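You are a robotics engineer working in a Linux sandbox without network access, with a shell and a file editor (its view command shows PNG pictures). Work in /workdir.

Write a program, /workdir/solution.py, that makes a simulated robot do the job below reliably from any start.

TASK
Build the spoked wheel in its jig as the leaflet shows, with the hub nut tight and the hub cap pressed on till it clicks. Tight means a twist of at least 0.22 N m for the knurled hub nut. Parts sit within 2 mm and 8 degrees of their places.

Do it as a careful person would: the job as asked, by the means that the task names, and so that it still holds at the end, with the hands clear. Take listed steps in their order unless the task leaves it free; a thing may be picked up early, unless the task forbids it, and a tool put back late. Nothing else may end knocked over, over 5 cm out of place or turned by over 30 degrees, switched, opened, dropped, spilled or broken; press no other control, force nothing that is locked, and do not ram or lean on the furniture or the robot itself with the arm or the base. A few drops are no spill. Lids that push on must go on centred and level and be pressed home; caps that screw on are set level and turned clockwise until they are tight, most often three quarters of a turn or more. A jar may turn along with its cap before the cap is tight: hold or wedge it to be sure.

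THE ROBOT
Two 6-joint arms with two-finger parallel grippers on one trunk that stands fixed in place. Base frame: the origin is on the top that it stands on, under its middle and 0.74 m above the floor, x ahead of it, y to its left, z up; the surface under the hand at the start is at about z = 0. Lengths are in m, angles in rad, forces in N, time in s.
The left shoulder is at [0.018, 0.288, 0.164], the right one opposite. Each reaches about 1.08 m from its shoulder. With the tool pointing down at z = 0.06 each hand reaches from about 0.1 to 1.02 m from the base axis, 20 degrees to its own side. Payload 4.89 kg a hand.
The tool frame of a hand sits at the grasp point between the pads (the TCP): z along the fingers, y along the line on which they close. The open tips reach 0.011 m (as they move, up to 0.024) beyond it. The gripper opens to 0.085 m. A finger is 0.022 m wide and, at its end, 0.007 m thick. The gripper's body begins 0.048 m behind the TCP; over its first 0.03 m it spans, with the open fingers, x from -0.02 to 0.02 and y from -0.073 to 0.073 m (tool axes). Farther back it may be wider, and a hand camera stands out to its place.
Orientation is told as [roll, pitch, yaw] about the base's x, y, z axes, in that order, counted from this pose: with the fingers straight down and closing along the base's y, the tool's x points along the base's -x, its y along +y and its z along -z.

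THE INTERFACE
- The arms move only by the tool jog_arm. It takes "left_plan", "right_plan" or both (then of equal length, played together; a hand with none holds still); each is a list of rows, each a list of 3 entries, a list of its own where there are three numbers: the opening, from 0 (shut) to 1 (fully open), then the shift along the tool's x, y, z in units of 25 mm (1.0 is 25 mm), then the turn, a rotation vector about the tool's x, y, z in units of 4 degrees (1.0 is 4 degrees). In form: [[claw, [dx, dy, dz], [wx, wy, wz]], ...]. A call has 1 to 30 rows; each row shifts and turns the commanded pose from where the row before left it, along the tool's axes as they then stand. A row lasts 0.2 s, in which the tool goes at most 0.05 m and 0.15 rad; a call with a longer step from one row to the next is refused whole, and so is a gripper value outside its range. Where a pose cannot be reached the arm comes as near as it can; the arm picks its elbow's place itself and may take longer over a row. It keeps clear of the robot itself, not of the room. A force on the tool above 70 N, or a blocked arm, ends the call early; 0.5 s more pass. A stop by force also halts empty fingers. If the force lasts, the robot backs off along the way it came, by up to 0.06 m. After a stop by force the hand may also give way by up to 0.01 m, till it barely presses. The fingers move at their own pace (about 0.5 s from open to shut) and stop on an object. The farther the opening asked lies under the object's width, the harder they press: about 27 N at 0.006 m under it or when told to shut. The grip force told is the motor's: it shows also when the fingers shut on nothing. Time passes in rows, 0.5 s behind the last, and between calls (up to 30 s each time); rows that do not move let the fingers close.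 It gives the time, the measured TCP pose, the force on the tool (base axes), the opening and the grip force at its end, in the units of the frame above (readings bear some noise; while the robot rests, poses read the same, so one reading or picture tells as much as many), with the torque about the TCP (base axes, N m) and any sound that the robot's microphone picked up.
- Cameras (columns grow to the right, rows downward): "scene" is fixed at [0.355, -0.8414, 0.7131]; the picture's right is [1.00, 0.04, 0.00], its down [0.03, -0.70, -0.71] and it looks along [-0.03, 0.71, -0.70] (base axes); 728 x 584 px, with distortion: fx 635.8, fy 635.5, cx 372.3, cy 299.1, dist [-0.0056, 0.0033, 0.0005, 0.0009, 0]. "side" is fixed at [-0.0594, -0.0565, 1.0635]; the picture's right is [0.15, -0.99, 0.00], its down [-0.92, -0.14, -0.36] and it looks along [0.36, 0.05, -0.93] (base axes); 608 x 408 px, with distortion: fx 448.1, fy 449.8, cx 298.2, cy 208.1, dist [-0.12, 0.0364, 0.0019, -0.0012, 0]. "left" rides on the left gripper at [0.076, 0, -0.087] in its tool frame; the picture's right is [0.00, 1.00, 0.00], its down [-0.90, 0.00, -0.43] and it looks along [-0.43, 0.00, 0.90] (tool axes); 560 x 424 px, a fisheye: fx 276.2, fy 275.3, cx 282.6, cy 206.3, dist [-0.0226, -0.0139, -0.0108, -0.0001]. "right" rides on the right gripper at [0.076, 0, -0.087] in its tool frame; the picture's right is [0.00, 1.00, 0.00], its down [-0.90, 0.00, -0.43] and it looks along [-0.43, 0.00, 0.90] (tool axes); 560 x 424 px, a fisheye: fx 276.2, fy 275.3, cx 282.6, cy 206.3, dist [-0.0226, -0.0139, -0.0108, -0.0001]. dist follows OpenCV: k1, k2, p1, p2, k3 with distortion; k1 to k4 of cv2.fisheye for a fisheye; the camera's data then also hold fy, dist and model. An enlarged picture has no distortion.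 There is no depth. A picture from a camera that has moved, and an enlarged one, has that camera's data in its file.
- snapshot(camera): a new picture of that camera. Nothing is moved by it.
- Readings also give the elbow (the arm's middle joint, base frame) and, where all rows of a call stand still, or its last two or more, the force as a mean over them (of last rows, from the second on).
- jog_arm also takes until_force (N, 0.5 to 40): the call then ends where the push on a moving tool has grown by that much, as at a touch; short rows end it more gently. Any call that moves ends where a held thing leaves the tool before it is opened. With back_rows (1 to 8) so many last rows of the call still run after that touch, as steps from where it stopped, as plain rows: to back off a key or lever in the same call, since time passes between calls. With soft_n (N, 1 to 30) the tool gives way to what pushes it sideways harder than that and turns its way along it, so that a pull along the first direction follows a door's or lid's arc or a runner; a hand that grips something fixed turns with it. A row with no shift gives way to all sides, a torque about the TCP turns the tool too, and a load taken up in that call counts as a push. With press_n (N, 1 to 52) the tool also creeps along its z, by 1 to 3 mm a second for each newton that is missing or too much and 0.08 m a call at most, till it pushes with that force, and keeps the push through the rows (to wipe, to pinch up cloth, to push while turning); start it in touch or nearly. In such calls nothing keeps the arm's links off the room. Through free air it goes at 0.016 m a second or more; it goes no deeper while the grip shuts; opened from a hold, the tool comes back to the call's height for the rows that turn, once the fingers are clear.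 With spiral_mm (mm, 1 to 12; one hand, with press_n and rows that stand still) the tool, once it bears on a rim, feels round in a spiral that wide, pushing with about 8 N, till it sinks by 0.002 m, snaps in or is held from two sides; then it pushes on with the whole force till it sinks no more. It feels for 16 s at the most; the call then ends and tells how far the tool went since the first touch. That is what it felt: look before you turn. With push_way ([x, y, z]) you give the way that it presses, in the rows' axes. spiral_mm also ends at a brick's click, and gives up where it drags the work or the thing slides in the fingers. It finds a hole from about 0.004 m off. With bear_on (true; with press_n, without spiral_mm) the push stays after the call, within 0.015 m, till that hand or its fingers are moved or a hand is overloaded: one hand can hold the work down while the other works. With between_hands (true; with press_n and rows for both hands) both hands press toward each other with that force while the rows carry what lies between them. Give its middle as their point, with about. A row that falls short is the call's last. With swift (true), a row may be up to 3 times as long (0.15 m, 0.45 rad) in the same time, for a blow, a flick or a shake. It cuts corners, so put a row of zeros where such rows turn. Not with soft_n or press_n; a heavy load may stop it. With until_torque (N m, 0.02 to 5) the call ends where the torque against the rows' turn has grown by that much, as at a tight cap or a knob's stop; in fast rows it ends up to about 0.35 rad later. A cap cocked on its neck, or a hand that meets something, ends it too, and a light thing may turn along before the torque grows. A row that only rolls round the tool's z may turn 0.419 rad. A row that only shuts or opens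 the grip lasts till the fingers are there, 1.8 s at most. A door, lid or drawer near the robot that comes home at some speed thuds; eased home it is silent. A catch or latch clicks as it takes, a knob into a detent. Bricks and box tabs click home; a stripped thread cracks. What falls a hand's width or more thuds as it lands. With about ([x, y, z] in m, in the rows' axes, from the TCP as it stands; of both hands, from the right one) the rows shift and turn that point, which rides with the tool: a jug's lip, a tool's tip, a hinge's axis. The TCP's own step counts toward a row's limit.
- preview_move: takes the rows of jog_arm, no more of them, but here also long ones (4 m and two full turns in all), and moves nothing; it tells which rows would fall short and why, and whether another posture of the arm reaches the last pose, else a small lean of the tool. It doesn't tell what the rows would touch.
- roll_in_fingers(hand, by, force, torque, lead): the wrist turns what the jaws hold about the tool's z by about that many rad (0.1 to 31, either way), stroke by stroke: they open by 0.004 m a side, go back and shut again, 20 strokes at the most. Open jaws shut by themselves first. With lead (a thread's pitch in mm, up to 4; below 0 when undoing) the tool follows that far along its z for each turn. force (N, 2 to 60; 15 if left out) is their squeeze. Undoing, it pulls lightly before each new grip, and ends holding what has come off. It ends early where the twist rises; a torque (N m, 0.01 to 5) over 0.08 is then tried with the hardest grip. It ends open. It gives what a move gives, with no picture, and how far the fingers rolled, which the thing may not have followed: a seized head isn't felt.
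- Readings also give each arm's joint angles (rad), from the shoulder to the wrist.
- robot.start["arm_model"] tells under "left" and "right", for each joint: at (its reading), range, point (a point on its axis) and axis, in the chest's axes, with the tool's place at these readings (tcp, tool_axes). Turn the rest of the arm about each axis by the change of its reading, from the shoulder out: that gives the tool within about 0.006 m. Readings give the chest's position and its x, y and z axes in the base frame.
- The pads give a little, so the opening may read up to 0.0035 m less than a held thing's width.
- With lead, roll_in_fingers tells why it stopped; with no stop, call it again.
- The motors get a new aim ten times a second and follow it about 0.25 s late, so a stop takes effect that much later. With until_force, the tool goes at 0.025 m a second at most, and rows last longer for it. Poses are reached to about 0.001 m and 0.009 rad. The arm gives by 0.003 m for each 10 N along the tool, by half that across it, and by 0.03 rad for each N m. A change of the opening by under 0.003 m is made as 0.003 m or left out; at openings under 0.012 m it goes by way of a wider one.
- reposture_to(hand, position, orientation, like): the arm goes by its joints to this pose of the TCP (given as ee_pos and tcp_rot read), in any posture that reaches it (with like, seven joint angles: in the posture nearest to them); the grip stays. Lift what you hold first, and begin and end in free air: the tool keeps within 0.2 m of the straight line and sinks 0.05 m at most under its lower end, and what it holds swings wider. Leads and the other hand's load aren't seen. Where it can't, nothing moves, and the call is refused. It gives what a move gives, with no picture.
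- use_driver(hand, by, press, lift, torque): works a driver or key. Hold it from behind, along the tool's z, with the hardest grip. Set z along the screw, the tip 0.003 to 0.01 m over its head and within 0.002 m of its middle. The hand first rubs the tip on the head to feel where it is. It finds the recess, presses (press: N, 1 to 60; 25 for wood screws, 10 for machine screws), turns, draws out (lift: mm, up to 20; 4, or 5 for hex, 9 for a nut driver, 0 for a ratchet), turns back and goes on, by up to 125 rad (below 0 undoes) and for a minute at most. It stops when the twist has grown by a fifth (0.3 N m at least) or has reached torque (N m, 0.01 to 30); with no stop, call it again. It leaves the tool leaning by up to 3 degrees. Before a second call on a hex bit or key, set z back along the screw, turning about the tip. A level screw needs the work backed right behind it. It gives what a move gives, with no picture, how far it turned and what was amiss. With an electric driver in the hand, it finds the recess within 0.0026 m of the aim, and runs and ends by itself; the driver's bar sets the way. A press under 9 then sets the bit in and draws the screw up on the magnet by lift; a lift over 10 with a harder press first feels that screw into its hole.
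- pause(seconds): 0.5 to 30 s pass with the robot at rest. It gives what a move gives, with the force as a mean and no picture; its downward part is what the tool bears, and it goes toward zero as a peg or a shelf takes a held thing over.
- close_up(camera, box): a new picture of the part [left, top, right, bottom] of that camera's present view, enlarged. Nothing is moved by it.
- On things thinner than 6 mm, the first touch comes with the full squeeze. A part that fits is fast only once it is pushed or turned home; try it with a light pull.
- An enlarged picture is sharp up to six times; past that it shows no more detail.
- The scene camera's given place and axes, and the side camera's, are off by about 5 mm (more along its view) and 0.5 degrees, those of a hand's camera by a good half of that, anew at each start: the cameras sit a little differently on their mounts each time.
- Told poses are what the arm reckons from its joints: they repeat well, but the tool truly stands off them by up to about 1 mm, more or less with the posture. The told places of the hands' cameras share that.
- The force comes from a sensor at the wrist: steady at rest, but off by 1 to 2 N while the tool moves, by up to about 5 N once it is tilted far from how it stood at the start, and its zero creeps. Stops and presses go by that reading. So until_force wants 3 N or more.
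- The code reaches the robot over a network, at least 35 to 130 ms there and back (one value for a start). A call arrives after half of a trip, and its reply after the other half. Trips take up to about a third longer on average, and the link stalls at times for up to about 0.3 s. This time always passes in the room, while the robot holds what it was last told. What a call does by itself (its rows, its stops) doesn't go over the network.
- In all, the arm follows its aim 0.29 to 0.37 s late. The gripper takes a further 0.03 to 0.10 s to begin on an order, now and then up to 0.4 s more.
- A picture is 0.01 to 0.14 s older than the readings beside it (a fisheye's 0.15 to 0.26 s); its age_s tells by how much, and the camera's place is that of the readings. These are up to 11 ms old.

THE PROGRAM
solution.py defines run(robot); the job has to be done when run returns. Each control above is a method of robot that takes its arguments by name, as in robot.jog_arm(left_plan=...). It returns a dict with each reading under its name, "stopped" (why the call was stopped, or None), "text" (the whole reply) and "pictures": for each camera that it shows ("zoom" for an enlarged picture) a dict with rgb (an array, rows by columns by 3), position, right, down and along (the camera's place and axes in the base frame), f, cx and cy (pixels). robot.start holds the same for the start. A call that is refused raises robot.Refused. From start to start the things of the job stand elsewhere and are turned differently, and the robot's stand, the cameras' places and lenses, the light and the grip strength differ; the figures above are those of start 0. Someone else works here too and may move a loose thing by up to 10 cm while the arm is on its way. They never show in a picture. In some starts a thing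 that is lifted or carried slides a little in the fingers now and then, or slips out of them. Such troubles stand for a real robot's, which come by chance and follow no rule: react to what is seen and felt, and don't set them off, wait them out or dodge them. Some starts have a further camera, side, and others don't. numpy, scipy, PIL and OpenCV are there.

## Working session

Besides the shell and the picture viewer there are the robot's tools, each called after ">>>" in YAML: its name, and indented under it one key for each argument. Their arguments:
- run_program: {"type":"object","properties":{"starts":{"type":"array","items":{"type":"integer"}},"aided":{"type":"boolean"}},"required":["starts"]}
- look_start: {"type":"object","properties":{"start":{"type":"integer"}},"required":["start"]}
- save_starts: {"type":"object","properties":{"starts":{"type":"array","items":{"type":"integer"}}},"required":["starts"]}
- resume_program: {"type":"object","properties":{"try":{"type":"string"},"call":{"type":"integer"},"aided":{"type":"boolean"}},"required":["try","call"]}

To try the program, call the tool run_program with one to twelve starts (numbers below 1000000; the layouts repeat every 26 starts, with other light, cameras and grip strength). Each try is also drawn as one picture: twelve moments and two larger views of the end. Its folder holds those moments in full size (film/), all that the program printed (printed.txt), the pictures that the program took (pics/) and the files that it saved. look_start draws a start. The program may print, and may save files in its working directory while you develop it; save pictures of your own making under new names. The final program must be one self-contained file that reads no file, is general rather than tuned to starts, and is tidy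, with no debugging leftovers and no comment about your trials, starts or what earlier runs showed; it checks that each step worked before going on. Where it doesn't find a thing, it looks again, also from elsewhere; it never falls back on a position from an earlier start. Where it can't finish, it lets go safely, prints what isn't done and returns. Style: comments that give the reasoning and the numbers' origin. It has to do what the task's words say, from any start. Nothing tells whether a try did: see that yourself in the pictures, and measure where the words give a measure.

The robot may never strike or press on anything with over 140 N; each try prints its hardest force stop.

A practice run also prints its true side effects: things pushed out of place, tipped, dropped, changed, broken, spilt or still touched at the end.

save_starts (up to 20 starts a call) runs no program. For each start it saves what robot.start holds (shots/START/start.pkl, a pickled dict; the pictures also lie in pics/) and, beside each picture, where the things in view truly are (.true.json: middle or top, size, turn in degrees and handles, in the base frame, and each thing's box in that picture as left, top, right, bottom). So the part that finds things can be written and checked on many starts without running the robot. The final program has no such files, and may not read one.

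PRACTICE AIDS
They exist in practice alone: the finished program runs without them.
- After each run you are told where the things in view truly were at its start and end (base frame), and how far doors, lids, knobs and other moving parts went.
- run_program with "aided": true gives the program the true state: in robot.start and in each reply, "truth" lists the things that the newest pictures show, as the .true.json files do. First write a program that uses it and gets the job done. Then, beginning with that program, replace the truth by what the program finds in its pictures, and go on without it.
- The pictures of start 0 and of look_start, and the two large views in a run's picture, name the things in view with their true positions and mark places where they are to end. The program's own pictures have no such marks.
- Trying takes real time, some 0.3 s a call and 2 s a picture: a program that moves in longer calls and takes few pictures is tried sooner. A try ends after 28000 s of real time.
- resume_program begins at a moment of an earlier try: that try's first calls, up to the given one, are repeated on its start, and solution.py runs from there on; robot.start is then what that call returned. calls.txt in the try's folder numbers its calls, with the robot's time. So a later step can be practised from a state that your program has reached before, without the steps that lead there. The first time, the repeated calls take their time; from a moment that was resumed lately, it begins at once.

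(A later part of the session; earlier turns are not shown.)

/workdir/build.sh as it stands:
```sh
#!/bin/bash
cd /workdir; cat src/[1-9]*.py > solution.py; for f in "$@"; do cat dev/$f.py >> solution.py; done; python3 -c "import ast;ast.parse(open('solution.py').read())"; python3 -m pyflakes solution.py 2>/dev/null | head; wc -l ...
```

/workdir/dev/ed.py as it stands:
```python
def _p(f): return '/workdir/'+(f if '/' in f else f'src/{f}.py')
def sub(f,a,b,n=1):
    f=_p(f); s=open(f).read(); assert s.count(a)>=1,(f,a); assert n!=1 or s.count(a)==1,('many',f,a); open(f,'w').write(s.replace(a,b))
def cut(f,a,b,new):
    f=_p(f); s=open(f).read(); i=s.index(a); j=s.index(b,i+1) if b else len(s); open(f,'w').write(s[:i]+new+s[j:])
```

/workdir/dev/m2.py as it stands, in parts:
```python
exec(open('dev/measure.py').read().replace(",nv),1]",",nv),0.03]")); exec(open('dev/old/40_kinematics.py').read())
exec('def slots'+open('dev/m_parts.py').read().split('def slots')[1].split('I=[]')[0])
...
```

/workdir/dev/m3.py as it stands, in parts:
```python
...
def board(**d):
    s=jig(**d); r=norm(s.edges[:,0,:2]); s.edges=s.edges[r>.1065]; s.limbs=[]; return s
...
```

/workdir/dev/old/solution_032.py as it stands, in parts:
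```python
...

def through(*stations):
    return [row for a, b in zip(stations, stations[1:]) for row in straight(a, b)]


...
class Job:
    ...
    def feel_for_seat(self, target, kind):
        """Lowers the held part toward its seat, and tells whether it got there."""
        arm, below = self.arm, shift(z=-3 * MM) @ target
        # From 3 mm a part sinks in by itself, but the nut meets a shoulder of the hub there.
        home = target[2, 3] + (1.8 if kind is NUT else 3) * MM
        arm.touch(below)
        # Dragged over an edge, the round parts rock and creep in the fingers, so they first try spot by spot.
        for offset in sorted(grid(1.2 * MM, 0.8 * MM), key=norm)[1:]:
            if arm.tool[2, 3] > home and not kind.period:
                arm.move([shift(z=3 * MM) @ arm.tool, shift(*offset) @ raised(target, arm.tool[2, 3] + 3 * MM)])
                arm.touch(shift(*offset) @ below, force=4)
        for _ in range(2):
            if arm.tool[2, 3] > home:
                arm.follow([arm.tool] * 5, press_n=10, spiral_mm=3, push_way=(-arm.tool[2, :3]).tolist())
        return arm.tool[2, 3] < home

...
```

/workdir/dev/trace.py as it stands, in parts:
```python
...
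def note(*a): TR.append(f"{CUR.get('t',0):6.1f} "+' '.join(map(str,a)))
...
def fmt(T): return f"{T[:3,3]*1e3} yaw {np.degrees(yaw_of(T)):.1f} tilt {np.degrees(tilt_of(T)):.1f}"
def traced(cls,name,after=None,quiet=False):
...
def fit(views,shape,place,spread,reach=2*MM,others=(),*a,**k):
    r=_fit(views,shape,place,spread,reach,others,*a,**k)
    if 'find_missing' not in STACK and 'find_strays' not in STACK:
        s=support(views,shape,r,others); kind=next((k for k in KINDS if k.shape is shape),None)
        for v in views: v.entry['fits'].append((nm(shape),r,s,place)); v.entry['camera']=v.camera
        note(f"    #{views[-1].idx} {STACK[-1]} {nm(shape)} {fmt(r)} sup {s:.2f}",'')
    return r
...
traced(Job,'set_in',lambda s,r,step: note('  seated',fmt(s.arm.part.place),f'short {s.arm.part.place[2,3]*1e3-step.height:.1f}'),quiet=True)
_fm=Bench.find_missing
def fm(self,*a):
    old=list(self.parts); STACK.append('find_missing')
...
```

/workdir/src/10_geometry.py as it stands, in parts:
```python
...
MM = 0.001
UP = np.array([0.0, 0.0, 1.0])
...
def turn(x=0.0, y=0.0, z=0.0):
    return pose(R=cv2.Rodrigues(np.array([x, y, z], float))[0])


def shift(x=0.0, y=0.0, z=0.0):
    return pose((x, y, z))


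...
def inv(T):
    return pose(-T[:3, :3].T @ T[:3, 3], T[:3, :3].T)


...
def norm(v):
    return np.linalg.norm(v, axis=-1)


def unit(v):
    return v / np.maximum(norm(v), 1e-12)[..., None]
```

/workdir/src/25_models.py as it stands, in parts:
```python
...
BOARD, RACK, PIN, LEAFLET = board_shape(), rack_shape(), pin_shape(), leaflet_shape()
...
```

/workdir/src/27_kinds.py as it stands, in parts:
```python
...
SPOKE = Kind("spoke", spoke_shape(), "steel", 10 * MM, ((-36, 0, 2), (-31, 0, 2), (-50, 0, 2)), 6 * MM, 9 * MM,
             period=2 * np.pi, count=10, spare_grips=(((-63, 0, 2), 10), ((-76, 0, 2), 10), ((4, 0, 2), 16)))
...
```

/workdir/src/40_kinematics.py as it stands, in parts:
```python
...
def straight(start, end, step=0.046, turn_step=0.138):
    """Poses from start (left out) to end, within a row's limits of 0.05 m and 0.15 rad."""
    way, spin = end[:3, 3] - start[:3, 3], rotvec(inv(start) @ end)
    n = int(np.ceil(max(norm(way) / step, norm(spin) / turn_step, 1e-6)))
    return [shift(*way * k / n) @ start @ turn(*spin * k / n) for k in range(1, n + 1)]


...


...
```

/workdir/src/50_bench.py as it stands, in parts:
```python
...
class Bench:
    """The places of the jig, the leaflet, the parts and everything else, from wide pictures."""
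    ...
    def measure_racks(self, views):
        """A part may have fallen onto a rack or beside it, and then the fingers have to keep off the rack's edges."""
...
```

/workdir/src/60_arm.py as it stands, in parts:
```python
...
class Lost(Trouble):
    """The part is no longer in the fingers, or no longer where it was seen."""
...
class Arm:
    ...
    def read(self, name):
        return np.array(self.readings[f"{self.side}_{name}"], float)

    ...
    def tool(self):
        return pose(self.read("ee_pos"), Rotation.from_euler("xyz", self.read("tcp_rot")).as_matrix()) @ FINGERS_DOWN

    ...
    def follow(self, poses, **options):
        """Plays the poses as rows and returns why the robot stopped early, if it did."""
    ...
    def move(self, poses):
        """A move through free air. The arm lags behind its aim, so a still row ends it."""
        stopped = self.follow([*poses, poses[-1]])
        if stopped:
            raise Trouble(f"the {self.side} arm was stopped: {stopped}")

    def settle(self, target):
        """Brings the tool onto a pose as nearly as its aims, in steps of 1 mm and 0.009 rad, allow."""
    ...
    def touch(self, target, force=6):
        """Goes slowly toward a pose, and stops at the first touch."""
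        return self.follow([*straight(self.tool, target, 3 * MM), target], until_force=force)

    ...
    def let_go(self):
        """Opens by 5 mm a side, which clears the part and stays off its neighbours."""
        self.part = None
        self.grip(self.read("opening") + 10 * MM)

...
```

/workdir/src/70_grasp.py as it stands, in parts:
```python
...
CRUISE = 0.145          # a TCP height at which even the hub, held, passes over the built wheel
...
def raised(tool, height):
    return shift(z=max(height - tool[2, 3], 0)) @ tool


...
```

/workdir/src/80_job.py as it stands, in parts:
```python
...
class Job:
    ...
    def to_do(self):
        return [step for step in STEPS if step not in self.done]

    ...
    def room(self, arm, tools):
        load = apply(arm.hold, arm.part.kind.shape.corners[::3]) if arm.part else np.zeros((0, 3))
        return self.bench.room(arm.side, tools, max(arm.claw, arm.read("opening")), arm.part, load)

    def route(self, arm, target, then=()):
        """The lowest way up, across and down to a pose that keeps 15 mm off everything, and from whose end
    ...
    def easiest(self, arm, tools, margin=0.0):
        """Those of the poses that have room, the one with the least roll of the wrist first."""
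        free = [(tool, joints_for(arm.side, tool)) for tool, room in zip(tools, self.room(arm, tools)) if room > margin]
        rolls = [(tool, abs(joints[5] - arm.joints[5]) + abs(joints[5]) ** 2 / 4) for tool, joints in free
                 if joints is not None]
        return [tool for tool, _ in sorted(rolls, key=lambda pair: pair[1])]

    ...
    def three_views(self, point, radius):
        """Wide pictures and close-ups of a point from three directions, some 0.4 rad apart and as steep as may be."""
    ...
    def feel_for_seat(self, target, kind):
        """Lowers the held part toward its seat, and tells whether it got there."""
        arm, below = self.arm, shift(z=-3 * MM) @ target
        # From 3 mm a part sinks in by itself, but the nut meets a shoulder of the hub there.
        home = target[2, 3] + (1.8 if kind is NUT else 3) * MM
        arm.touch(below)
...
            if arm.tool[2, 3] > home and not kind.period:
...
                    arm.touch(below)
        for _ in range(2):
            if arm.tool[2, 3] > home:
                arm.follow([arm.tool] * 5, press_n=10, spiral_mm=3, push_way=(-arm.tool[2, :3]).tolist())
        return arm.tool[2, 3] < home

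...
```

```bash
cd /workdir && cat src/50_bench.py
```

```text
# --------------------------------------------------------------------------
# What stands on the bench
# --------------------------------------------------------------------------

class Trouble(Exception):
    """A step did not work out; the message says how."""


CELL = 5 * MM
MAP = np.stack(np.meshgrid(np.arange(-0.08, 0.9, CELL), np.arange(-0.85, 0.75, CELL), [0.0], indexing="ij"),
               axis=-1)[:, :, 0]
ROBOT_FEET = (MAP[..., 0] < 0.14) & (np.abs(MAP[..., 1]) > 0.35)      # and what they hide from the cameras
CLUTTER_TOP = 28 * MM       # the racks and the peg board stay under this


def disc(radius):
    return cv2.getStructuringElement(cv2.MORPH_ELLIPSE, (2 * int(radius / CELL) + 1,) * 2)


def distance_map(taken):
    return cv2.distanceTransform(np.uint8(~taken), cv2.DIST_L2, 5) * CELL


def read_map(values, points):
    index = np.clip((points[:, :2] - MAP[0, 0, :2]) / CELL + 0.5, 0, np.array(values.shape) - 1).astype(int)
    return values[index[:, 0], index[:, 1]]


def footprint(shape, place, margin):
    return shape.distance(apply(inv(place), MAP.reshape(-1, 3) + 2 * MM * UP)).reshape(MAP.shape[:2]) < margin


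def match_footprint(bare, shape, degrees=45):
    """Where on the map a shape stands: no bare table just inside its outline, and much just outside."""
    ticks = np.arange(-62, 63) * CELL
    patch = np.stack(np.meshgrid(ticks, ticks, [2 * MM], indexing="ij"), axis=-1).reshape(-1, 3)
    matches = []
    for yaw in np.radians(np.arange(-degrees, degrees)):
        inside = np.uint8(shape.distance(apply(turn(z=-yaw), patch)) < 0).reshape(len(ticks), -1)
        outer, inner = cv2.dilate(inside, disc(0.015)) - inside, inside - cv2.erode(inside, disc(0.015))
        score = cv2.filter2D(np.float32(bare), -1, outer / outer.sum() - 2.0 * inner / inner.sum(),
                             borderType=cv2.BORDER_CONSTANT)
        matches.append((score.max(), shift(*MAP.reshape(-1, 3)[score.argmax()]) @ turn(z=yaw)))
    return max(matches, key=lambda match: match[0])[1]


class Bench:
    """The places of the jig, the leaflet, the parts and everything else, from wide pictures."""

    def __init__(self, views):
        cells = MAP.reshape(-1, 3)
        self.bare = np.any([view.sees(cells) & view.materials["bare"][view.cells(view.project(cells))]
                            for view in views], axis=0).reshape(MAP.shape[:2])
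        self.board, self.leaflet = match_footprint(self.bare, BOARD), match_footprint(self.bare, LEAFLET)
        self.rim = self.pin = self.board
        self.racks = {}         # the places of those that have been measured from close by
        self.rack_sites, rest = [], self.bare | footprint(BOARD, self.board, CELL) | footprint(LEAFLET, self.leaflet, 0)
        for _ in range(2):
            self.rack_sites.append(match_footprint(rest, RACK, 90))
            rest |= footprint(RACK, self.rack_sites[-1], CELL)
        self.parts = []
        self.lost = []          # missing parts, as they were last seen or seemed to be
        self.ruled_out = []     # (kind, point) where a close look found none
        self.tried = []         # tool poses of the grasps tried in the present step
        self.map_clutter()

    def things(self, but=None):
        return ([(BOARD, self.board), (RIM, self.rim), (PIN, self.pin), (LEAFLET, self.leaflet), (MAST, np.eye(4))]
                + [(RACK, place) for place in self.racks.values()]
                + [(part.kind.shape, part.place) for part in self.parts if part is not but])

    def tall_things(self):
        return [(LEAFLET, self.leaflet), (MAST, np.eye(4)), *((PARKED_ARM, shoulder_at(s, PARKED[0])) for s in OTHER)]

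    def loose(self, kind):
        return [part for part in self.parts if part.kind is kind and not part.built]

    def map_clutter(self):
        """Whatever covers the table and has no model: tall where it is wide, like a wall, else low."""
        for part in self.parts:
            if part.foot < 2 * MM:
                self.bare |= footprint(part.kind.shape, part.place, 12 * MM)
        known = footprint(BOARD, self.board, 12 * MM) | footprint(LEAFLET, self.leaflet, 12 * MM)
        unknown = ~(self.bare | known | ROBOT_FEET) & (MAP[..., 0] > 0.06)
        low, tall = (cv2.morphologyEx(np.uint8(unknown), cv2.MORPH_OPEN, disc(r)) > 0 for r in (CELL, 0.065))
        # A side wall runs on beside the robot, where an elbow can swing into it, about 20 mm off the table's edge.
        wall = tall[np.abs(MAP[:, 0, 0] - 0.35) < 0.12].all(0, keepdims=True)
        self.to_low, self.to_tall = distance_map(low), distance_map(tall | (cv2.erode(np.uint8(wall), disc(0.02)) > 0))

    def measure_racks(self, views):
        """A part may have fallen onto a rack or beside it, and then the fingers have to keep off the rack's edges."""
        parts = [(part.kind.shape, part.place) for part in self.parts]
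        for k, site in enumerate(self.rack_sites):
            ends = apply(site, [(0, -0.1, 0), (0, 0.1, 0)])
            if np.all([view.sees(ends) for view in views], axis=0).any():
                turned = [site @ turn(z=a) for a in np.linspace(-0.12, 0.12, 13)]
                place = best_match(views, RACK, turned, grid(20 * MM, 1.5 * MM), 1.5 * MM)
                # Its long edges lie 8 mm apart, so one is easily taken for the next.
                places = [fit(views, RACK, place @ shift(*way), level(2 * MM, 0.02), 2 * MM, parts)
                          for way in grid(8.5 * MM, 4 * MM)]
                score, place = best((support(views, RACK, place, parts), place) for place in places)
                if score > 0.5:
                    self.racks[k] = place

    def gaps(self, balls, but=None, more=(), clutter=True):
        """How far each ball (x, y, z, radius) is from the nearest thing, up to 0.06 m."""
        centres, radii = balls[:, :3], balls[:, 3]
        gaps = np.minimum(read_map(self.to_tall, centres) - radii, 0.06)
        if clutter:
            over = np.maximum(centres[:, 2] - CLUTTER_TOP, 0)
            gaps = np.minimum(gaps, np.hypot(read_map(self.to_low, centres), over) - radii)
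        for shape, place in (*self.things(but), *more):
            local = apply(inv(place), centres)
            near = norm(local - np.clip(local, shape.corners.min(0), shape.corners.max(0))) - radii < gaps
            gaps[near] = np.minimum(gaps[near], shape.distance(local[near]) - radii[near])
        return gaps

    def room(self, side, tools, opening, but=None, load=np.zeros((0, 3)), more=(), clutter=True):
        """The least gap round the hand, its load and the forearm at each tool pose; -1 where it is out of reach."""
        room = np.full(len(tools), -1.0)
        postures = {k: joints for k, tool in enumerate(tools) if (joints := joints_for(side, tool, 0.02)) is not None}
        if not postures:
            return room
        hand = np.vstack([hand_balls(opening), np.c_[load, 0 * load[:, 0]]])
        balls = np.array([np.vstack([np.c_[apply(tools[k], hand[:, :3]), hand[:, 3]], arm_balls(side, joints)])
                          for k, joints in postures.items()])
        own = np.concatenate([apply(inv(shoulder_at(side, joints[0])), some[:, :3])
                              for joints, some in zip(postures.values(), balls)])
        parked = (PARKED_ARM, shoulder_at(OTHER[side], PARKED[0]))
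        gaps = np.minimum(self.gaps(balls.reshape(-1, 4), but, (parked, *more), clutter),
                          OWN_SHOULDER.distance(own) - balls[..., 3].ravel()).reshape(balls.shape[:2])
        # The bulky parts are known less well than the fingers, so they get 8 mm more; only fingers may near the table.
        bulky = balls[..., 3] > 18 * MM
        over = balls[..., 2] - balls[..., 3]
        room[list(postures)] = (np.where(bulky | (over < MM), np.minimum(gaps, over), gaps) - 8 * MM * bulky).min(1)
        return room

    def in_wheel(self, part):
        return norm((part.middle - self.rim[:3, 3])[:2]) < RIM_RADIUS

    def way_out(self, part, tool, opening):
        """Tool poses that lift a gripped part out from between other things, keeping 2 mm off them if they can.
        None if the part or a finger would catch under something."""
        core, fingers = part.kind.shape.core, hand_balls(opening)[:18]
        core = core[norm(core[:, :2]) > 4 * MM]     # a pin may stand in a spoke's eye
        points = apply(part.place, np.r_[core[::1 + len(core) // 60], part.kind.shape.edges[::2, 0]])
        balls = np.r_[np.c_[points, 0 * points[:, 0]], np.c_[apply(tool, fingers[:, :3]), fingers[:, 3]]]
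        shifts = np.concatenate([grid(33 * MM, 3 * MM) + z * MM * UP for z in range(0, 43, 3)])
        gaps = self.gaps((balls + np.c_[shifts, 0 * shifts[:, 0]][:, None]).reshape(-1, 4), part, clutter=False)
        gaps, start = gaps.reshape(len(shifts), -1).min(1), norm(shifts).argmin()
        toll = 10 ** np.clip(2 - gaps / MM, 0, 8)
        steps = cKDTree(shifts).sparse_distance_matrix(cKDTree(shifts), 5.3 * MM).tocsr().multiply(toll).tocsr()
        costs, before = dijkstra(steps, indices=start, return_predecessors=True)
        way = [np.where(shifts[:, 2] > 41 * MM, costs, np.inf).argmin()]
        while before[way[-1]] != start:
            way.append(before[way[-1]])
        if gaps[way].min() < min(gaps[start] - 0.3 * MM, -0.7 * MM):        # the places are known to about so much
            return None
        return [shift(*shifts[k]) @ tool for k in way[::-1]]

    def way_into_open(self, part):
        """The level shift that takes a lying part farthest from what stands round it."""
        core, shifts = apply(part.place, part.kind.shape.core), grid(48 * MM, 3 * MM)
        points = (core + shifts[:, None]).reshape(-1, 3)
        gaps = self.gaps(np.c_[points, 0 * points[:, 0]], part, clutter=False).reshape(len(shifts), -1).min(1)
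        blocked = cKDTree(shifts[(gaps < 0) | (norm(shifts) > 45 * MM)])

        def openness(way):
            clutter = np.minimum(read_map(self.to_low, core + way), 0.02).mean() * (part.foot < RACK_BASE / 2)
            return blocked.query(np.outer((0.25, 0.5, 1, 1), way))[0].mean() + 0.3 * clutter

        return max(shifts[(norm(shifts) > 8 * MM) & (norm(shifts) < 25 * MM)], key=openness)

    def best_views(self, views, point):
        """The two views that show a point from nearest, with the leaflet and the shoulders out of the way."""
        clear = [view for view in views if view.sees(point + grid(0.025, 0.025), self.tall_things()).all()]
        return sorted(clear or views, key=lambda view: -view.scale(point))[:2]

    def suspects(self, views, kind, points):
        """Those of the points that have the kind's colour in the views, the nearest views counting most."""
        total = weight = 1e-9
        for view in views:
            trust = view.sees(points) * view.scale(points) ** 6
            total, weight = total + trust * view.share(kind.material, points, kind.width), weight + trust
        return points[(total > 0.3 * weight) & (weight > 1)]

    def spot(self, views, kind, points, tilt):
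        """Likely places of a part that lies at this tilt over one of the points: (merit, place)."""
        rest = kind.resting(tilt)
        height = apply(rest, kind.shape.middle)
        points = self.suspects(views, kind, points[self.unclaimed(kind, points)] + height) - height
        tiles, guesses = np.floor(points / 0.06), []
        for tile in np.unique(tiles, axis=0):     # within a tile the part shows much the same outline
            some = points[(tiles == tile).all(1)]
            centre = some.mean(0)
            near = self.best_views(views, centre + height)
            places = [shift(*centre) @ turn(z=spin) @ rest for spin in kind.spins(tilt, 2.5 * MM)]
            scores, which = search(near[:1], kind.shape, places, some - centre, 2.5 * MM)
            guesses += [(s, p, shift(*p - centre) @ places[k], near) for s, p, k in zip(scores, some, which)]
        tried, found = [], []
        for _, point, guess, near in sorted(guesses, key=lambda g: -g[0]):
            if len(tried) < 2 * self.missing(kind) + 5 and all(norm(point - other) > 0.02 for other in tried):
                tried.append(point)
                ends = [guess, turned_about(point, 0, 0, np.pi) @ guess] if kind is SPOKE else [guess]
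                score, place = best(locate(near[0], kind, end, 7 * MM, 0.15, self.things()) for end in ends)
                second, _ = locate(near[-1], kind, place, 3 * MM, 0, self.things())
                found.append((0.6 * score + 0.4 * second, place))
        return found

    def missing(self, kind):
        return kind.count - sum(part.kind is kind for part in self.parts)

    @property
    def incomplete(self):
        return any(self.missing(kind) for kind in KINDS)

    def gaps_round(self, part, but=None, clutter=True):
        core = apply(part.place, part.kind.shape.core)
        return self.gaps(np.c_[core, 0 * core[:, 0]], but, clutter=clutter)

    def buried(self, part, but=None):
        """The share of a part that would lie inside other things."""
        return 1.0 if part.foot < -4 * MM else np.mean(self.gaps_round(part, but, clutter=False) < 0)

    def clashes(self, part, but=None):
        """Whether a part can't be there, as when the hub's flange is taken for the ring."""
        return self.buried(part, but) > 0.25

    def unclaimed(self, kind, points):
        """Which of the points lie off the known parts, and off the places where this kind was ruled out."""
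        taken = [(other.middle, max(12 * MM, other.kind.width / 2)) for other in self.parts]
        taken += [(point, 12 * MM) for other, point in self.ruled_out if other is kind]
        return np.all([norm((points - point)[..., :2]) > radius for point, radius in [(0 * UP, 0), *taken]], axis=0)

    def floors(self, kind, centre, radius):
        """Points round a centre on the three level surfaces: the table, the jig's board and the racks."""
        region = (self.to_tall > 0) & ~footprint(LEAFLET, self.leaflet, 0) & ~ROBOT_FEET
        region &= norm((MAP - centre)[..., :2]) < radius
        on_board = footprint(BOARD, self.board, 0)
        # What passes for clutter may be a part not yet found, but a spoke is too narrow for that.
        on_table = ~on_board & ((self.to_low > 0) | (kind is not SPOKE))
        return [MAP[region & on_table], MAP[region & on_board] + BOARD_TOP * UP,
                MAP[region & (self.to_low < 15 * MM)] + RACK_TOP * UP]

    def leads_on_floors(self, views, kind, centre, radius):
        """Parts of a kind that wide pictures seem to show, each with its merit over the least that is worth a look."""
        floors = self.floors(kind, centre, radius)
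        leads, sure = [], 0.7 if kind is SPOKE else 0.45     # an empty rack looks a little like spokes
        for floor, tilt in product(floors[::-1] if kind is SPOKE else floors, np.radians(kind.tilts)):
            # The way that parts are laid out comes first; the others are tried while doubt remains.
            if sum(score > sure for score, _ in leads) < self.missing(kind) and len(floor):
                likely = 0.75 if leads else 1.0
                for score, place in self.spot(views, kind, floor, tilt):
                    part = Part(kind, place, guessed=True)
                    # In the begun wheel, a wide picture can't tell a part from its neighbours.
                    crowded = self.in_wheel(part) and any(other.built for other in self.parts)
                    if self.unclaimed(kind, part.middle) and not crowded and not self.clashes(part):
                        leads.append((likely * score, part))
        return [(score - sure + 0.23, part) for score, part in leads if score > sure - 0.23]

    def find_missing(self, views, centre, radius):
        """Searches wide pictures for missing parts that lie on a level surface. A close look confirms them later."""
        leads = [lead for kind in KINDS for lead in self.leads_on_floors(views, kind, centre, radius)]
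        leads.sort(key=lambda lead: -lead[0])
        wanted = [kind for kind in KINDS for _ in range(self.missing(kind))]
        # Look-alikes compete for the same sites, so the sites are shared out among all kinds at once.
        sites = [next(k for k, (_, other) in enumerate(leads) if norm((other.middle - part.middle)[:2]) < 20 * MM)
                 for _, part in leads]
        table, parts = np.zeros((len(wanted), len(leads))), {}
        for (score, part), site in zip(leads[::-1], sites[::-1]):
            table[[kind is part.kind for kind in wanted], site], parts[part.kind, site] = score, part
        for row, site in zip(*linear_sum_assignment(table, maximize=True)):
            if table[row, site] > 0 and not self.clashes(parts[wanted[row], site]):
                self.parts.append(parts[wanted[row], site])

    def leads_in_space(self, views, kind, points):
        """The poses of any height and tilt that fit best what the known parts leave unexplained in the views."""
        # A known part that doesn't look as it should may have the missing one on top of it.
        known = [(part.kind.shape, part.place) for part in self.parts
                 if part.kind.material == kind.material and self.looks(views, part) > 0.7]
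        views = [view.without([*known, (LEAFLET, self.leaflet @ shift(-8 * MM))]) for view in views]
        shares = [view.share(kind.material, points, kind.width) * view.sees(points) for view in views]
        points, leads = points[np.median(shares, axis=0) > 0.22], []      # on its edge, a spoke fills a third
        tiles = np.floor((points - points.min(0, initial=1)) / 0.1)
        # Seen coarsely, a part looks much the same either way round, so each share of its attitudes gives leads.
        for attitudes in np.array_split(kind.attitudes(3 * MM), 6 if kind is SPOKE else 3):
            guesses, taken = [], []
            for tile in np.unique(tiles, axis=0):
                some = points[(tiles == tile).all(1)]
                centre = some.mean(0)
                scores, which = search(views, kind.shape, shift(*centre) @ attitudes, some - centre, 2.5 * MM)
                guesses += zip(scores, some, which)
            for _, point, k in sorted(guesses, key=lambda guess: -guess[0]):
                if len(taken) < 4 and all(norm(point - other) > 11 * MM for other in taken):
                    taken.append(point)
                    leads.append(shift(*point) @ attitudes[k])
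        return leads

    def settle_lead(self, views, kind, lead):
        """Fits a lead to all the views, freely or on a surface that it nearly rests on: (merit, place)."""
        others, spread = self.things(), np.array([4, 4, 4, 200, 200, 200]) * MM
        free = fit(views, kind.shape, lead, spread, 5 * MM, others)
        free = best_match(views, kind.shape, free @ kind.near_misses(), grid(9 * MM, 1.5 * MM), MM)
        free = fit(views, kind.shape, free, spread, 2.5 * MM, others)
        if free[2, 2] < 0 and not kind.tilts[1:]:       # it is the same either way up
            free = free @ turned_about(kind.shape.middle, np.pi)
        propped = self.gaps_round(Part(kind, free)).min() < 6 * MM
        found = [(self.judge(views, kind, free) - 0.15 * (not propped), free)]
        for place, floor in product((lead, free), FLOORS):
            laid = Part(kind, place).laid_on(floor)
            if apart(kind.shape, laid, place) < 5 * MM:
                laid = fit(views, kind.shape, laid, level(2 * MM, 0.05), 2 * MM, others)
                found.append((self.judge(views, kind, laid) + 0.05, laid))
        return best(found)

    def looks(self, views, part):
        """How well the views show a part. The arm's errors differ between them, so each may shift it a little."""
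        kind, others = part.kind, self.things(part)
        seen = [(view, kind, fit([view], kind.shape, part.place, level(MM, 0), 1.5 * MM, others), others)
                for view in views]
        return np.mean([merit(*sight) * np.sqrt(tint_match(*sight)) for sight in seen])

    def judge(self, views, kind, place):
        part = Part(kind, place)
        return 0.0 if self.clashes(part) else self.looks(views, part) - self.buried(part)

    def find_strays(self, views, centre, radius, sure):
        """Searches close-ups from several sides for missing parts, which may lie any way on top of other things.
        Takes in those with a merit over `sure`, and returns those that are worth a second look."""
        doubtful = []
        for part in [part for part in self.parts if not part.built]:      # what fell may have knocked others away
            if all(view.sees(part.middle + grid(0.04, 0.04), self.tall_things()).all() for view in views):
                others = self.things(part)
                score, part.place = best(locate(view, part.kind, part.place, 8 * MM, 0.15, others) for view in views)
                if score < 0.5:
                    self.parts.remove(part)
        points = np.concatenate([(*centre[:2], z * MM) + grid(radius, 4 * MM) for z in range(2, 75, 5)])
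        for kind in KINDS:
            while self.missing(kind):
                leads = self.leads_in_space(views, kind, points)
                leads += [part.place for part in self.lost[-3:] if part.kind is kind]
                for floor, tilt in product(self.floors(kind, centre, radius)[:2], np.radians(kind.tilts)):
                    found = self.spot(views, kind, floor, tilt) if len(floor) else []
                    leads += [place for _, place in sorted(found, key=lambda lead: -lead[0])[:1]]
                score, place = best(self.settle_lead(views, kind, lead) for lead in leads)
                if 0.3 < score < 0.85:      # height and tilt show least from above, so a fit can be stuck in them
                    middle = apply(place, kind.shape.middle)
                    leads = [shift(z=z * MM) @ turned_about(middle, *tilt * place[:3, 1]) @ place
                             for z in (-8, 0, 8) for tilt in (-0.3, -0.15, 0, 0.15, 0.3)]
                    score, place = best([(score, place), *(self.settle_lead(views, kind, lead) for lead in leads)])
                if score < sure:
                    doubtful += [Part(kind, place)] * int(score > 0.35)
                    break
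                self.parts.append(Part(kind, place))
        return doubtful
```

```bash
cd /workdir && python3 - <<'EOF'
exec(open('dev/ed.py').read())
cut('80_job','        # Dragged over an edge, the round parts rock','        for _ in range(2):\n            if arm.tool[2, 3] > home:','''        # The round parts have under 0.5 mm of play, less than the arm's scatter. Under the 8 N of the robot's own
        # spiral they rock and creep in the fingers, so they are first slid very lightly to and fro, in a star.
        for bearings in np.arange(16).reshape(4, 4) * 7 * np.pi / 8:
            if arm.tool[2, 3] > home and not kind.period:
                centre = raised(target, arm.tool[2, 3])
                star = [shift(2 * MM * np.cos(a), 2 * MM * np.sin(a)) @ centre for a in bearings]
                arm.follow([arm.tool] * 2 + through(arm.tool, *star, centre, step=1.5 * MM), press_n=2)
                if arm.tool[2, 3] < centre[2, 3] - MM:
                    arm.touch(below)
''')
sub('40_kinematics','''def through(*stations):
    return [row for a, b in zip(stations, stations[1:]) for row in straight(a, b)]''','''def through(*stations, **steps):
    return [row for a, b in zip(stations, stations[1:]) for row in straight(a, b, **steps)]''')
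EOF
cat > dev/feel.py <<'EOF'


# ---- DEV ONLY: repeats the round parts' insertion with wrong aims
_ffs=Job.feel_for_seat; FR=np.random.default_rng(5)
def ffs(self,target,kind):
    if kind.period: return _ffs(self,target,kind)
    o=np.r_[FR.uniform(.5,1.2)*unit(FR.normal(size=2)),0]*MM; t=CUR['t']; n=len(TR)
    r=_ffs(self,shift(*o)@target,kind)
    note('FEEL',kind.name,o[:2]*1e3,r,'t %.0f'%(CUR['t']-t),'stars',sum("'press_n': 2" in l for l in TR[n:]),'spirals',sum('spiral' in l for l in TR[n:])); return r
Job.feel_for_seat=ffs
_si2=Job.set_in
def si2(self,step):
    for k in range({'cover':2,'nut':2,'bush':5}.get(step.name,0)):
        if CUR.setdefault('rep'+step.name,0)>5: break
        CUR['rep'+step.name]+=1
        _si2(self,step); self.arm.move(straight(self.arm.tool,shift(z=.035)@self.arm.tool,6*MM)); self.arm.settle(raised(self.arm.tool,CRUISE))
    return _si2(self,step)
Job.set_in=si2
EOF
cat > dev/racks.py <<'EOF'


# ---- DEV ONLY: lets spokes fall close beside the racks and the board
_si3=Job.set_in; DONE3=set()
def si3(self,step):
    a,b=self.arm,self.bench
    rng=CUR.setdefault('rng3',np.random.default_rng(int(self.robot.start['pictures']['left']['rgb'].sum())%2**31))
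    if step.kind is SPOKE and step.name not in DONE3 and step.name[-1] in '245':
        DONE3.add(step.name); k=int(np.argmin([norm((s-self.grasp.tool)[:2,3]) for s in b.rack_sites])); R=CUR['racks'].get(k,b.rack_sites[k])
        for _ in range(12):
            g=rng.uniform(0,3)*MM; s=rng.choice([-1,1]); how=rng.choice(['end','side','board','rail','rim'],p=[.3,.25,.2,.15,.1])
            M={'end':R@shift(rng.uniform(-.02,.02),s*(.103+g),.026),'side':R@shift(s*(.0505+g),rng.uniform(-.05,.05),.033)@turn(z=np.pi/2),
               'rail':R@shift(s*(.017-g),rng.uniform(-.05,.05),.033)@turn(z=np.pi/2),
               'board':b.board@turn(z=rng.integers(4)*np.pi/2)@shift(rng.uniform(-.08,.08),.138+g,.022),
               'rim':b.board@turn(z=rng.integers(4)*np.pi/2)@shift(rng.uniform(-.03,.03),.121,.067)}[how]
            Ts=self.easiest(a,[M@turn(z=q)@shift(*-SPOKE.shape.middle)@inv(a.hold) for q in(0,np.pi)],-.03)
            for T in Ts:
                if b.room(a.side,[T],a.claw,a.part,clutter=False)[0]>0 and (P:=self.route(a,raised(T,CRUISE),[T])):
                    a.move(P); a.settle(shift(z=.02)@T); a.touch(T); part=a.part; a.let_go(); a.move(straight(a.tool,raised(a.tool,CRUISE)))
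                    raise Lost(part,f'DROPPED {how} at {(part.middle*1e3).round()}')
    return _si3(self,step)
Job.set_in=si3
_ds=Job.do_step
def ds(self,step):
    if 'racks' not in CUR:
        for s in self.bench.rack_sites:
            with suppress(NoWay): self.bench.measure_racks(self.three_views(s[:3,3]+.02*UP,.16)[1])
        CUR['racks'],self.bench.racks=self.bench.racks,{}; note('racks',[fmt(r) for r in CUR['racks'].values()])
    return _ds(self,step)
Job.do_step=ds
_ts3=Job.look_round
def lr3(self,p):
    CUR['lr']=CUR.get('lr',{}); n=CUR['lr'][self.to_do[0].name]=CUR['lr'].get(self.to_do[0].name,0)+1
    if n>9: raise SystemError('too many hunts')
    return _ts3(self,p)
Job.look_round=lr3
EOF
./build.sh trace feel racks
```

```text
2408 solution.py
```

>>> run_program:
  starts: [18,3,12]
  aided: true

```text
start 18: the program ran to its end; ended at 103 s after 48 calls; force stops 0; side effects: none; picture: runs/036_start18/film.png
truly, at the start (base frame, m): wheel hub middle [0.293, 0.419, 0.031], turned -93.0 degrees; slotted hub ring middle [0.392, 0.154, 0.008], turned 81.0 degrees; hub cover middle [0.356, -0.2, 0.005], turned -117.0 degrees; steel spoke middle [0.213, 0.309, 0.022], turned 4.0 degrees; steel spoke middle [0.216, 0.271, 0.022], turned 4.0 degrees; steel spoke middle [0.22, 0.232, 0.022], turned 6.0 degrees; steel spoke middle [0.223, 0.193, 0.022], turned 7.0 degrees; steel spoke middle [0.227, 0.154, 0.022], turned 5.0 degrees; steel spoke middle [0.17, -0.205, 0.022], turned 23.0 degrees; steel spoke middle [0.184, -0.241, 0.022], turned 21.0 degrees; steel spoke middle [0.199, -0.278, 0.022], turned 20.0 degrees; steel spoke middle [0.213, -0.314, 0.022], turned 21.0 degrees; steel spoke middle [0.227, -0.35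, 0.022], turned 23.0 degrees; flanged axle bush middle [0.314, -0.276, 0.018], turned -19.0 degrees; knurled hub nut middle [0.435, -0.313, 0.006], turned -75.0 degrees; domed hub cap middle [0.564, -0.385, 0.012], turned -64.0 degrees
truly, at the end (base frame, m): wheel hub middle [0.293, 0.419, 0.031], turned -93.0 degrees; slotted hub ring middle [0.392, 0.154, 0.008], turned 81.0 degrees; hub cover middle [0.356, -0.2, 0.005], turned -117.0 degrees; steel spoke middle [0.213, 0.309, 0.022], turned 4.0 degrees; steel spoke middle [0.216, 0.271, 0.022], turned 4.0 degrees; steel spoke middle [0.22, 0.232, 0.022], turned 6.0 degrees; steel spoke middle [0.223, 0.193, 0.022], turned 7.0 degrees; steel spoke middle [0.227, 0.154, 0.022], turned 5.0 degrees; steel spoke middle [0.17, -0.205, 0.022], turned 23.0 degrees; steel spoke middle [0.184, -0.241, 0.022], turned 21.0 degrees; steel spoke middle [0.199, -0.278, 0.022], turned 20.0 degrees; steel spoke middle [0.213, -0.314, 0.022], turned 21.0 degrees; steel spoke middle [0.227, -0.35, 0.022], turned 23.0 degrees; flanged axle bush middle [0.314, -0.276, 0.018], turned -19.0 degrees; knurled hub nut middle [0.435, -0.313, 0.006], turned -75.0 degrees; domed hub cap middle [0.564, -0.385, 0.012], turned -64.0 degrees
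103 (views, RACK, place @ shift(*way), level(2 * MM, 0.02), 2 * MM, parts)
              ~~~^^^^^^^^^^^^^^^^^^^^^^^^^^^^^^^^^^^^^^^^^^^^^^^^^^^^^^^^^^^^^^^^^^^^^^
  File "solution.py", line 2296, in fit
    for v in views: v.entry['fits'].append((nm(shape),r,s,place)); v.entry['camera']=v.camera
                                            ~~^^^^^^^
  File "solution.py", line 2272, in nm
    def nm(shape): return next((k.name for k in KINDS if k.shape is shape),None) or next(n for n in('RIM','PIN','RIM_PINS') if globals()[n] is shape)
                                                                                    ~~~~^^^^^^^^^^^^^^^^^^^^^^^^^^^^^^^^^^^^^^^^^^^^^^^^^^^^^^^^^^^^^
StopIteration

103 END left 16 cpu 61 refusals 0

start 3: the program ran to its end; ended at 97 s after 48 calls; force stops 0; side effects: none; picture: runs/036_start3/film.png
truly, at the start (base frame, m): wheel hub middle [0.409, 0.386, 0.031], turned -97.0 degrees; slotted hub ring middle [0.289, 0.215, 0.008], turned -69.0 degrees; hub cover middle [0.548, -0.385, 0.005], turned 59.0 degrees; steel spoke middle [0.166, 0.3, 0.022], turned 9.0 degrees; steel spoke middle [0.173, 0.261, 0.022], turned 9.0 degrees; steel spoke middle [0.179, 0.223, 0.022], turned 11.0 degrees; steel spoke middle [0.186, 0.184, 0.022], turned 12.0 degrees; steel spoke middle [0.193, 0.146, 0.022], turned 11.0 degrees; steel spoke middle [0.249, -0.212, 0.022], turned -14.0 degrees; steel spoke middle [0.239, -0.249, 0.022], turned -16.0 degrees; steel spoke middle [0.229, -0.287, 0.022], turned -17.0 degrees; steel spoke middle [0.218, -0.324, 0.022], turned -16.0 degrees; steel spoke middle [0.208, -0.362, 0.022], turned -14.0 degrees; flanged axle bush middle [0.407, -0.354, 0.018], turned 110.0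 degrees; knurled hub nut middle [0.561, -0.275, 0.006], turned -69.0 degrees; domed hub cap middle [0.344, -0.242, 0.012], turned 147.0 degrees
truly, at the end (base frame, m): wheel hub middle [0.409, 0.386, 0.031], turned -97.0 degrees; slotted hub ring middle [0.289, 0.215, 0.008], turned -69.0 degrees; hub cover middle [0.548, -0.385, 0.005], turned 59.0 degrees; steel spoke middle [0.166, 0.3, 0.022], turned 9.0 degrees; steel spoke middle [0.173, 0.261, 0.022], turned 9.0 degrees; steel spoke middle [0.179, 0.223, 0.022], turned 11.0 degrees; steel spoke middle [0.186, 0.184, 0.022], turned 12.0 degrees; steel spoke middle [0.193, 0.146, 0.022], turned 11.0 degrees; steel spoke middle [0.249, -0.212, 0.022], turned -14.0 degrees; steel spoke middle [0.239, -0.249, 0.022], turned -16.0 degrees; steel spoke middle [0.229, -0.287, 0.022], turned -17.0 degrees; steel spoke middle [0.218, -0.324, 0.022], turned -16.0 degrees; steel spoke middle [0.208, -0.362, 0.022], turned -14.0 degrees; flanged axle bush middle [0.407, -0.354, 0.018], turned 110.0 degrees; knurled hub nut middle [0.561, -0.275, 0.006], turned -69.0 degrees; domed hub cap middle [0.344, -0.242, 0.012], turned 147.0 degrees
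97 (views, RACK, place @ shift(*way), level(2 * MM, 0.02), 2 * MM, parts)
              ~~~^^^^^^^^^^^^^^^^^^^^^^^^^^^^^^^^^^^^^^^^^^^^^^^^^^^^^^^^^^^^^^^^^^^^^^
  File "solution.py", line 2296, in fit
    for v in views: v.entry['fits'].append((nm(shape),r,s,place)); v.entry['camera']=v.camera
                                            ~~^^^^^^^
  File "solution.py", line 2272, in nm
    def nm(shape): return next((k.name for k in KINDS if k.shape is shape),None) or next(n for n in('RIM','PIN','RIM_PINS') if globals()[n] is shape)
                                                                                    ~~~~^^^^^^^^^^^^^^^^^^^^^^^^^^^^^^^^^^^^^^^^^^^^^^^^^^^^^^^^^^^^^
StopIteration

97 END left 16 cpu 47 refusals 0

start 12: the program ran to its end; ended at 105 s after 48 calls; force stops 0; side effects: none; picture: runs/036_start12/film.png
truly, at the start (base frame, m): wheel hub middle [0.38, 0.221, 0.031], turned -90.0 degrees; slotted hub ring middle [0.371, 0.338, 0.008], turned -73.0 degrees; hub cover middle [0.101, -0.202, 0.005], turned -19.0 degrees; steel spoke middle [0.236, 0.287, 0.022], turned 6.0 degrees; steel spoke middle [0.241, 0.248, 0.022], turned 6.0 degrees; steel spoke middle [0.246, 0.21, 0.022], turned 8.0 degrees; steel spoke middle [0.25, 0.171, 0.022], turned 8.0 degrees; steel spoke middle [0.255, 0.132, 0.022], turned 7.0 degrees; steel spoke middle [0.256, -0.219, 0.022], turned 1.0 degrees; steel spoke middle [0.256, -0.258, 0.022], turned 0.0 degrees; steel spoke middle [0.256, -0.297, 0.022], turned -1.0 degrees; steel spoke middle [0.256, -0.336, 0.022], turned 0.0 degrees; steel spoke middle [0.256, -0.375, 0.022], turned 1.0 degrees; flanged axle bush middle [0.419, -0.358, 0.018], turned 145.0 degrees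; knurled hub nut middle [0.484, -0.389, 0.006], turned -93.0 degrees; domed hub cap middle [0.426, -0.411, 0.012], turned 9.0 degrees
truly, at the end (base frame, m): wheel hub middle [0.38, 0.221, 0.031], turned -90.0 degrees; slotted hub ring middle [0.371, 0.338, 0.008], turned -73.0 degrees; hub cover middle [0.101, -0.202, 0.005], turned -19.0 degrees; steel spoke middle [0.236, 0.287, 0.022], turned 6.0 degrees; steel spoke middle [0.241, 0.248, 0.022], turned 6.0 degrees; steel spoke middle [0.246, 0.21, 0.022], turned 8.0 degrees; steel spoke middle [0.25, 0.171, 0.022], turned 8.0 degrees; steel spoke middle [0.255, 0.132, 0.022], turned 7.0 degrees; steel spoke middle [0.256, -0.219, 0.022], turned 1.0 degrees; steel spoke middle [0.256, -0.258, 0.022], turned 0.0 degrees; steel spoke middle [0.256, -0.297, 0.022], turned -1.0 degrees; steel spoke middle [0.256, -0.336, 0.022], turned 0.0 degrees; steel spoke middle [0.256, -0.375, 0.022], turned 1.0 degrees; flanged axle bush middle [0.419, -0.358, 0.018], turned 145.0 degrees; knurled hub nut middle [0.484, -0.389, 0.006], turned -93.0 degrees; domed hub cap middle [0.426, -0.411, 0.012], turned 9.0 degrees
105 (views, RACK, place @ shift(*way), level(2 * MM, 0.02), 2 * MM, parts)
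              ~~~^^^^^^^^^^^^^^^^^^^^^^^^^^^^^^^^^^^^^^^^^^^^^^^^^^^^^^^^^^^^^^^^^^^^^^
  File "solution.py", line 2296, in fit
    for v in views: v.entry['fits'].append((nm(shape),r,s,place)); v.entry['camera']=v.camera
                                            ~~^^^^^^^
  File "solution.py", line 2272, in nm
    def nm(shape): return next((k.name for k in KINDS if k.shape is shape),None) or next(n for n in('RIM','PIN','RIM_PINS') if globals()[n] is shape)
                                                                                    ~~~~^^^^^^^^^^^^^^^^^^^^^^^^^^^^^^^^^^^^^^^^^^^^^^^^^^^^^^^^^^^^^
StopIteration

105 END left 16 cpu 69 refusals 0
```

```bash
cd /workdir && python3 - <<'EOF'
exec(open('dev/ed.py').read())
sub('dev/trace.py',"if 'find_missing' not in STACK and 'find_strays' not in STACK:","if 'find_missing' not in STACK and 'find_strays' not in STACK and shape is not RACK:")
sub('dev/trace.py',"_fm=Bench.find_missing\n","traced(Bench,'measure_racks',lambda s,r,v: note('  racks',[fmt(p)[:-9] for p in s.racks.values()]),quiet=True)\n_fm=Bench.find_missing\n")
EOF
./build.sh trace feel racks
```

```text
2409 solution.py
```

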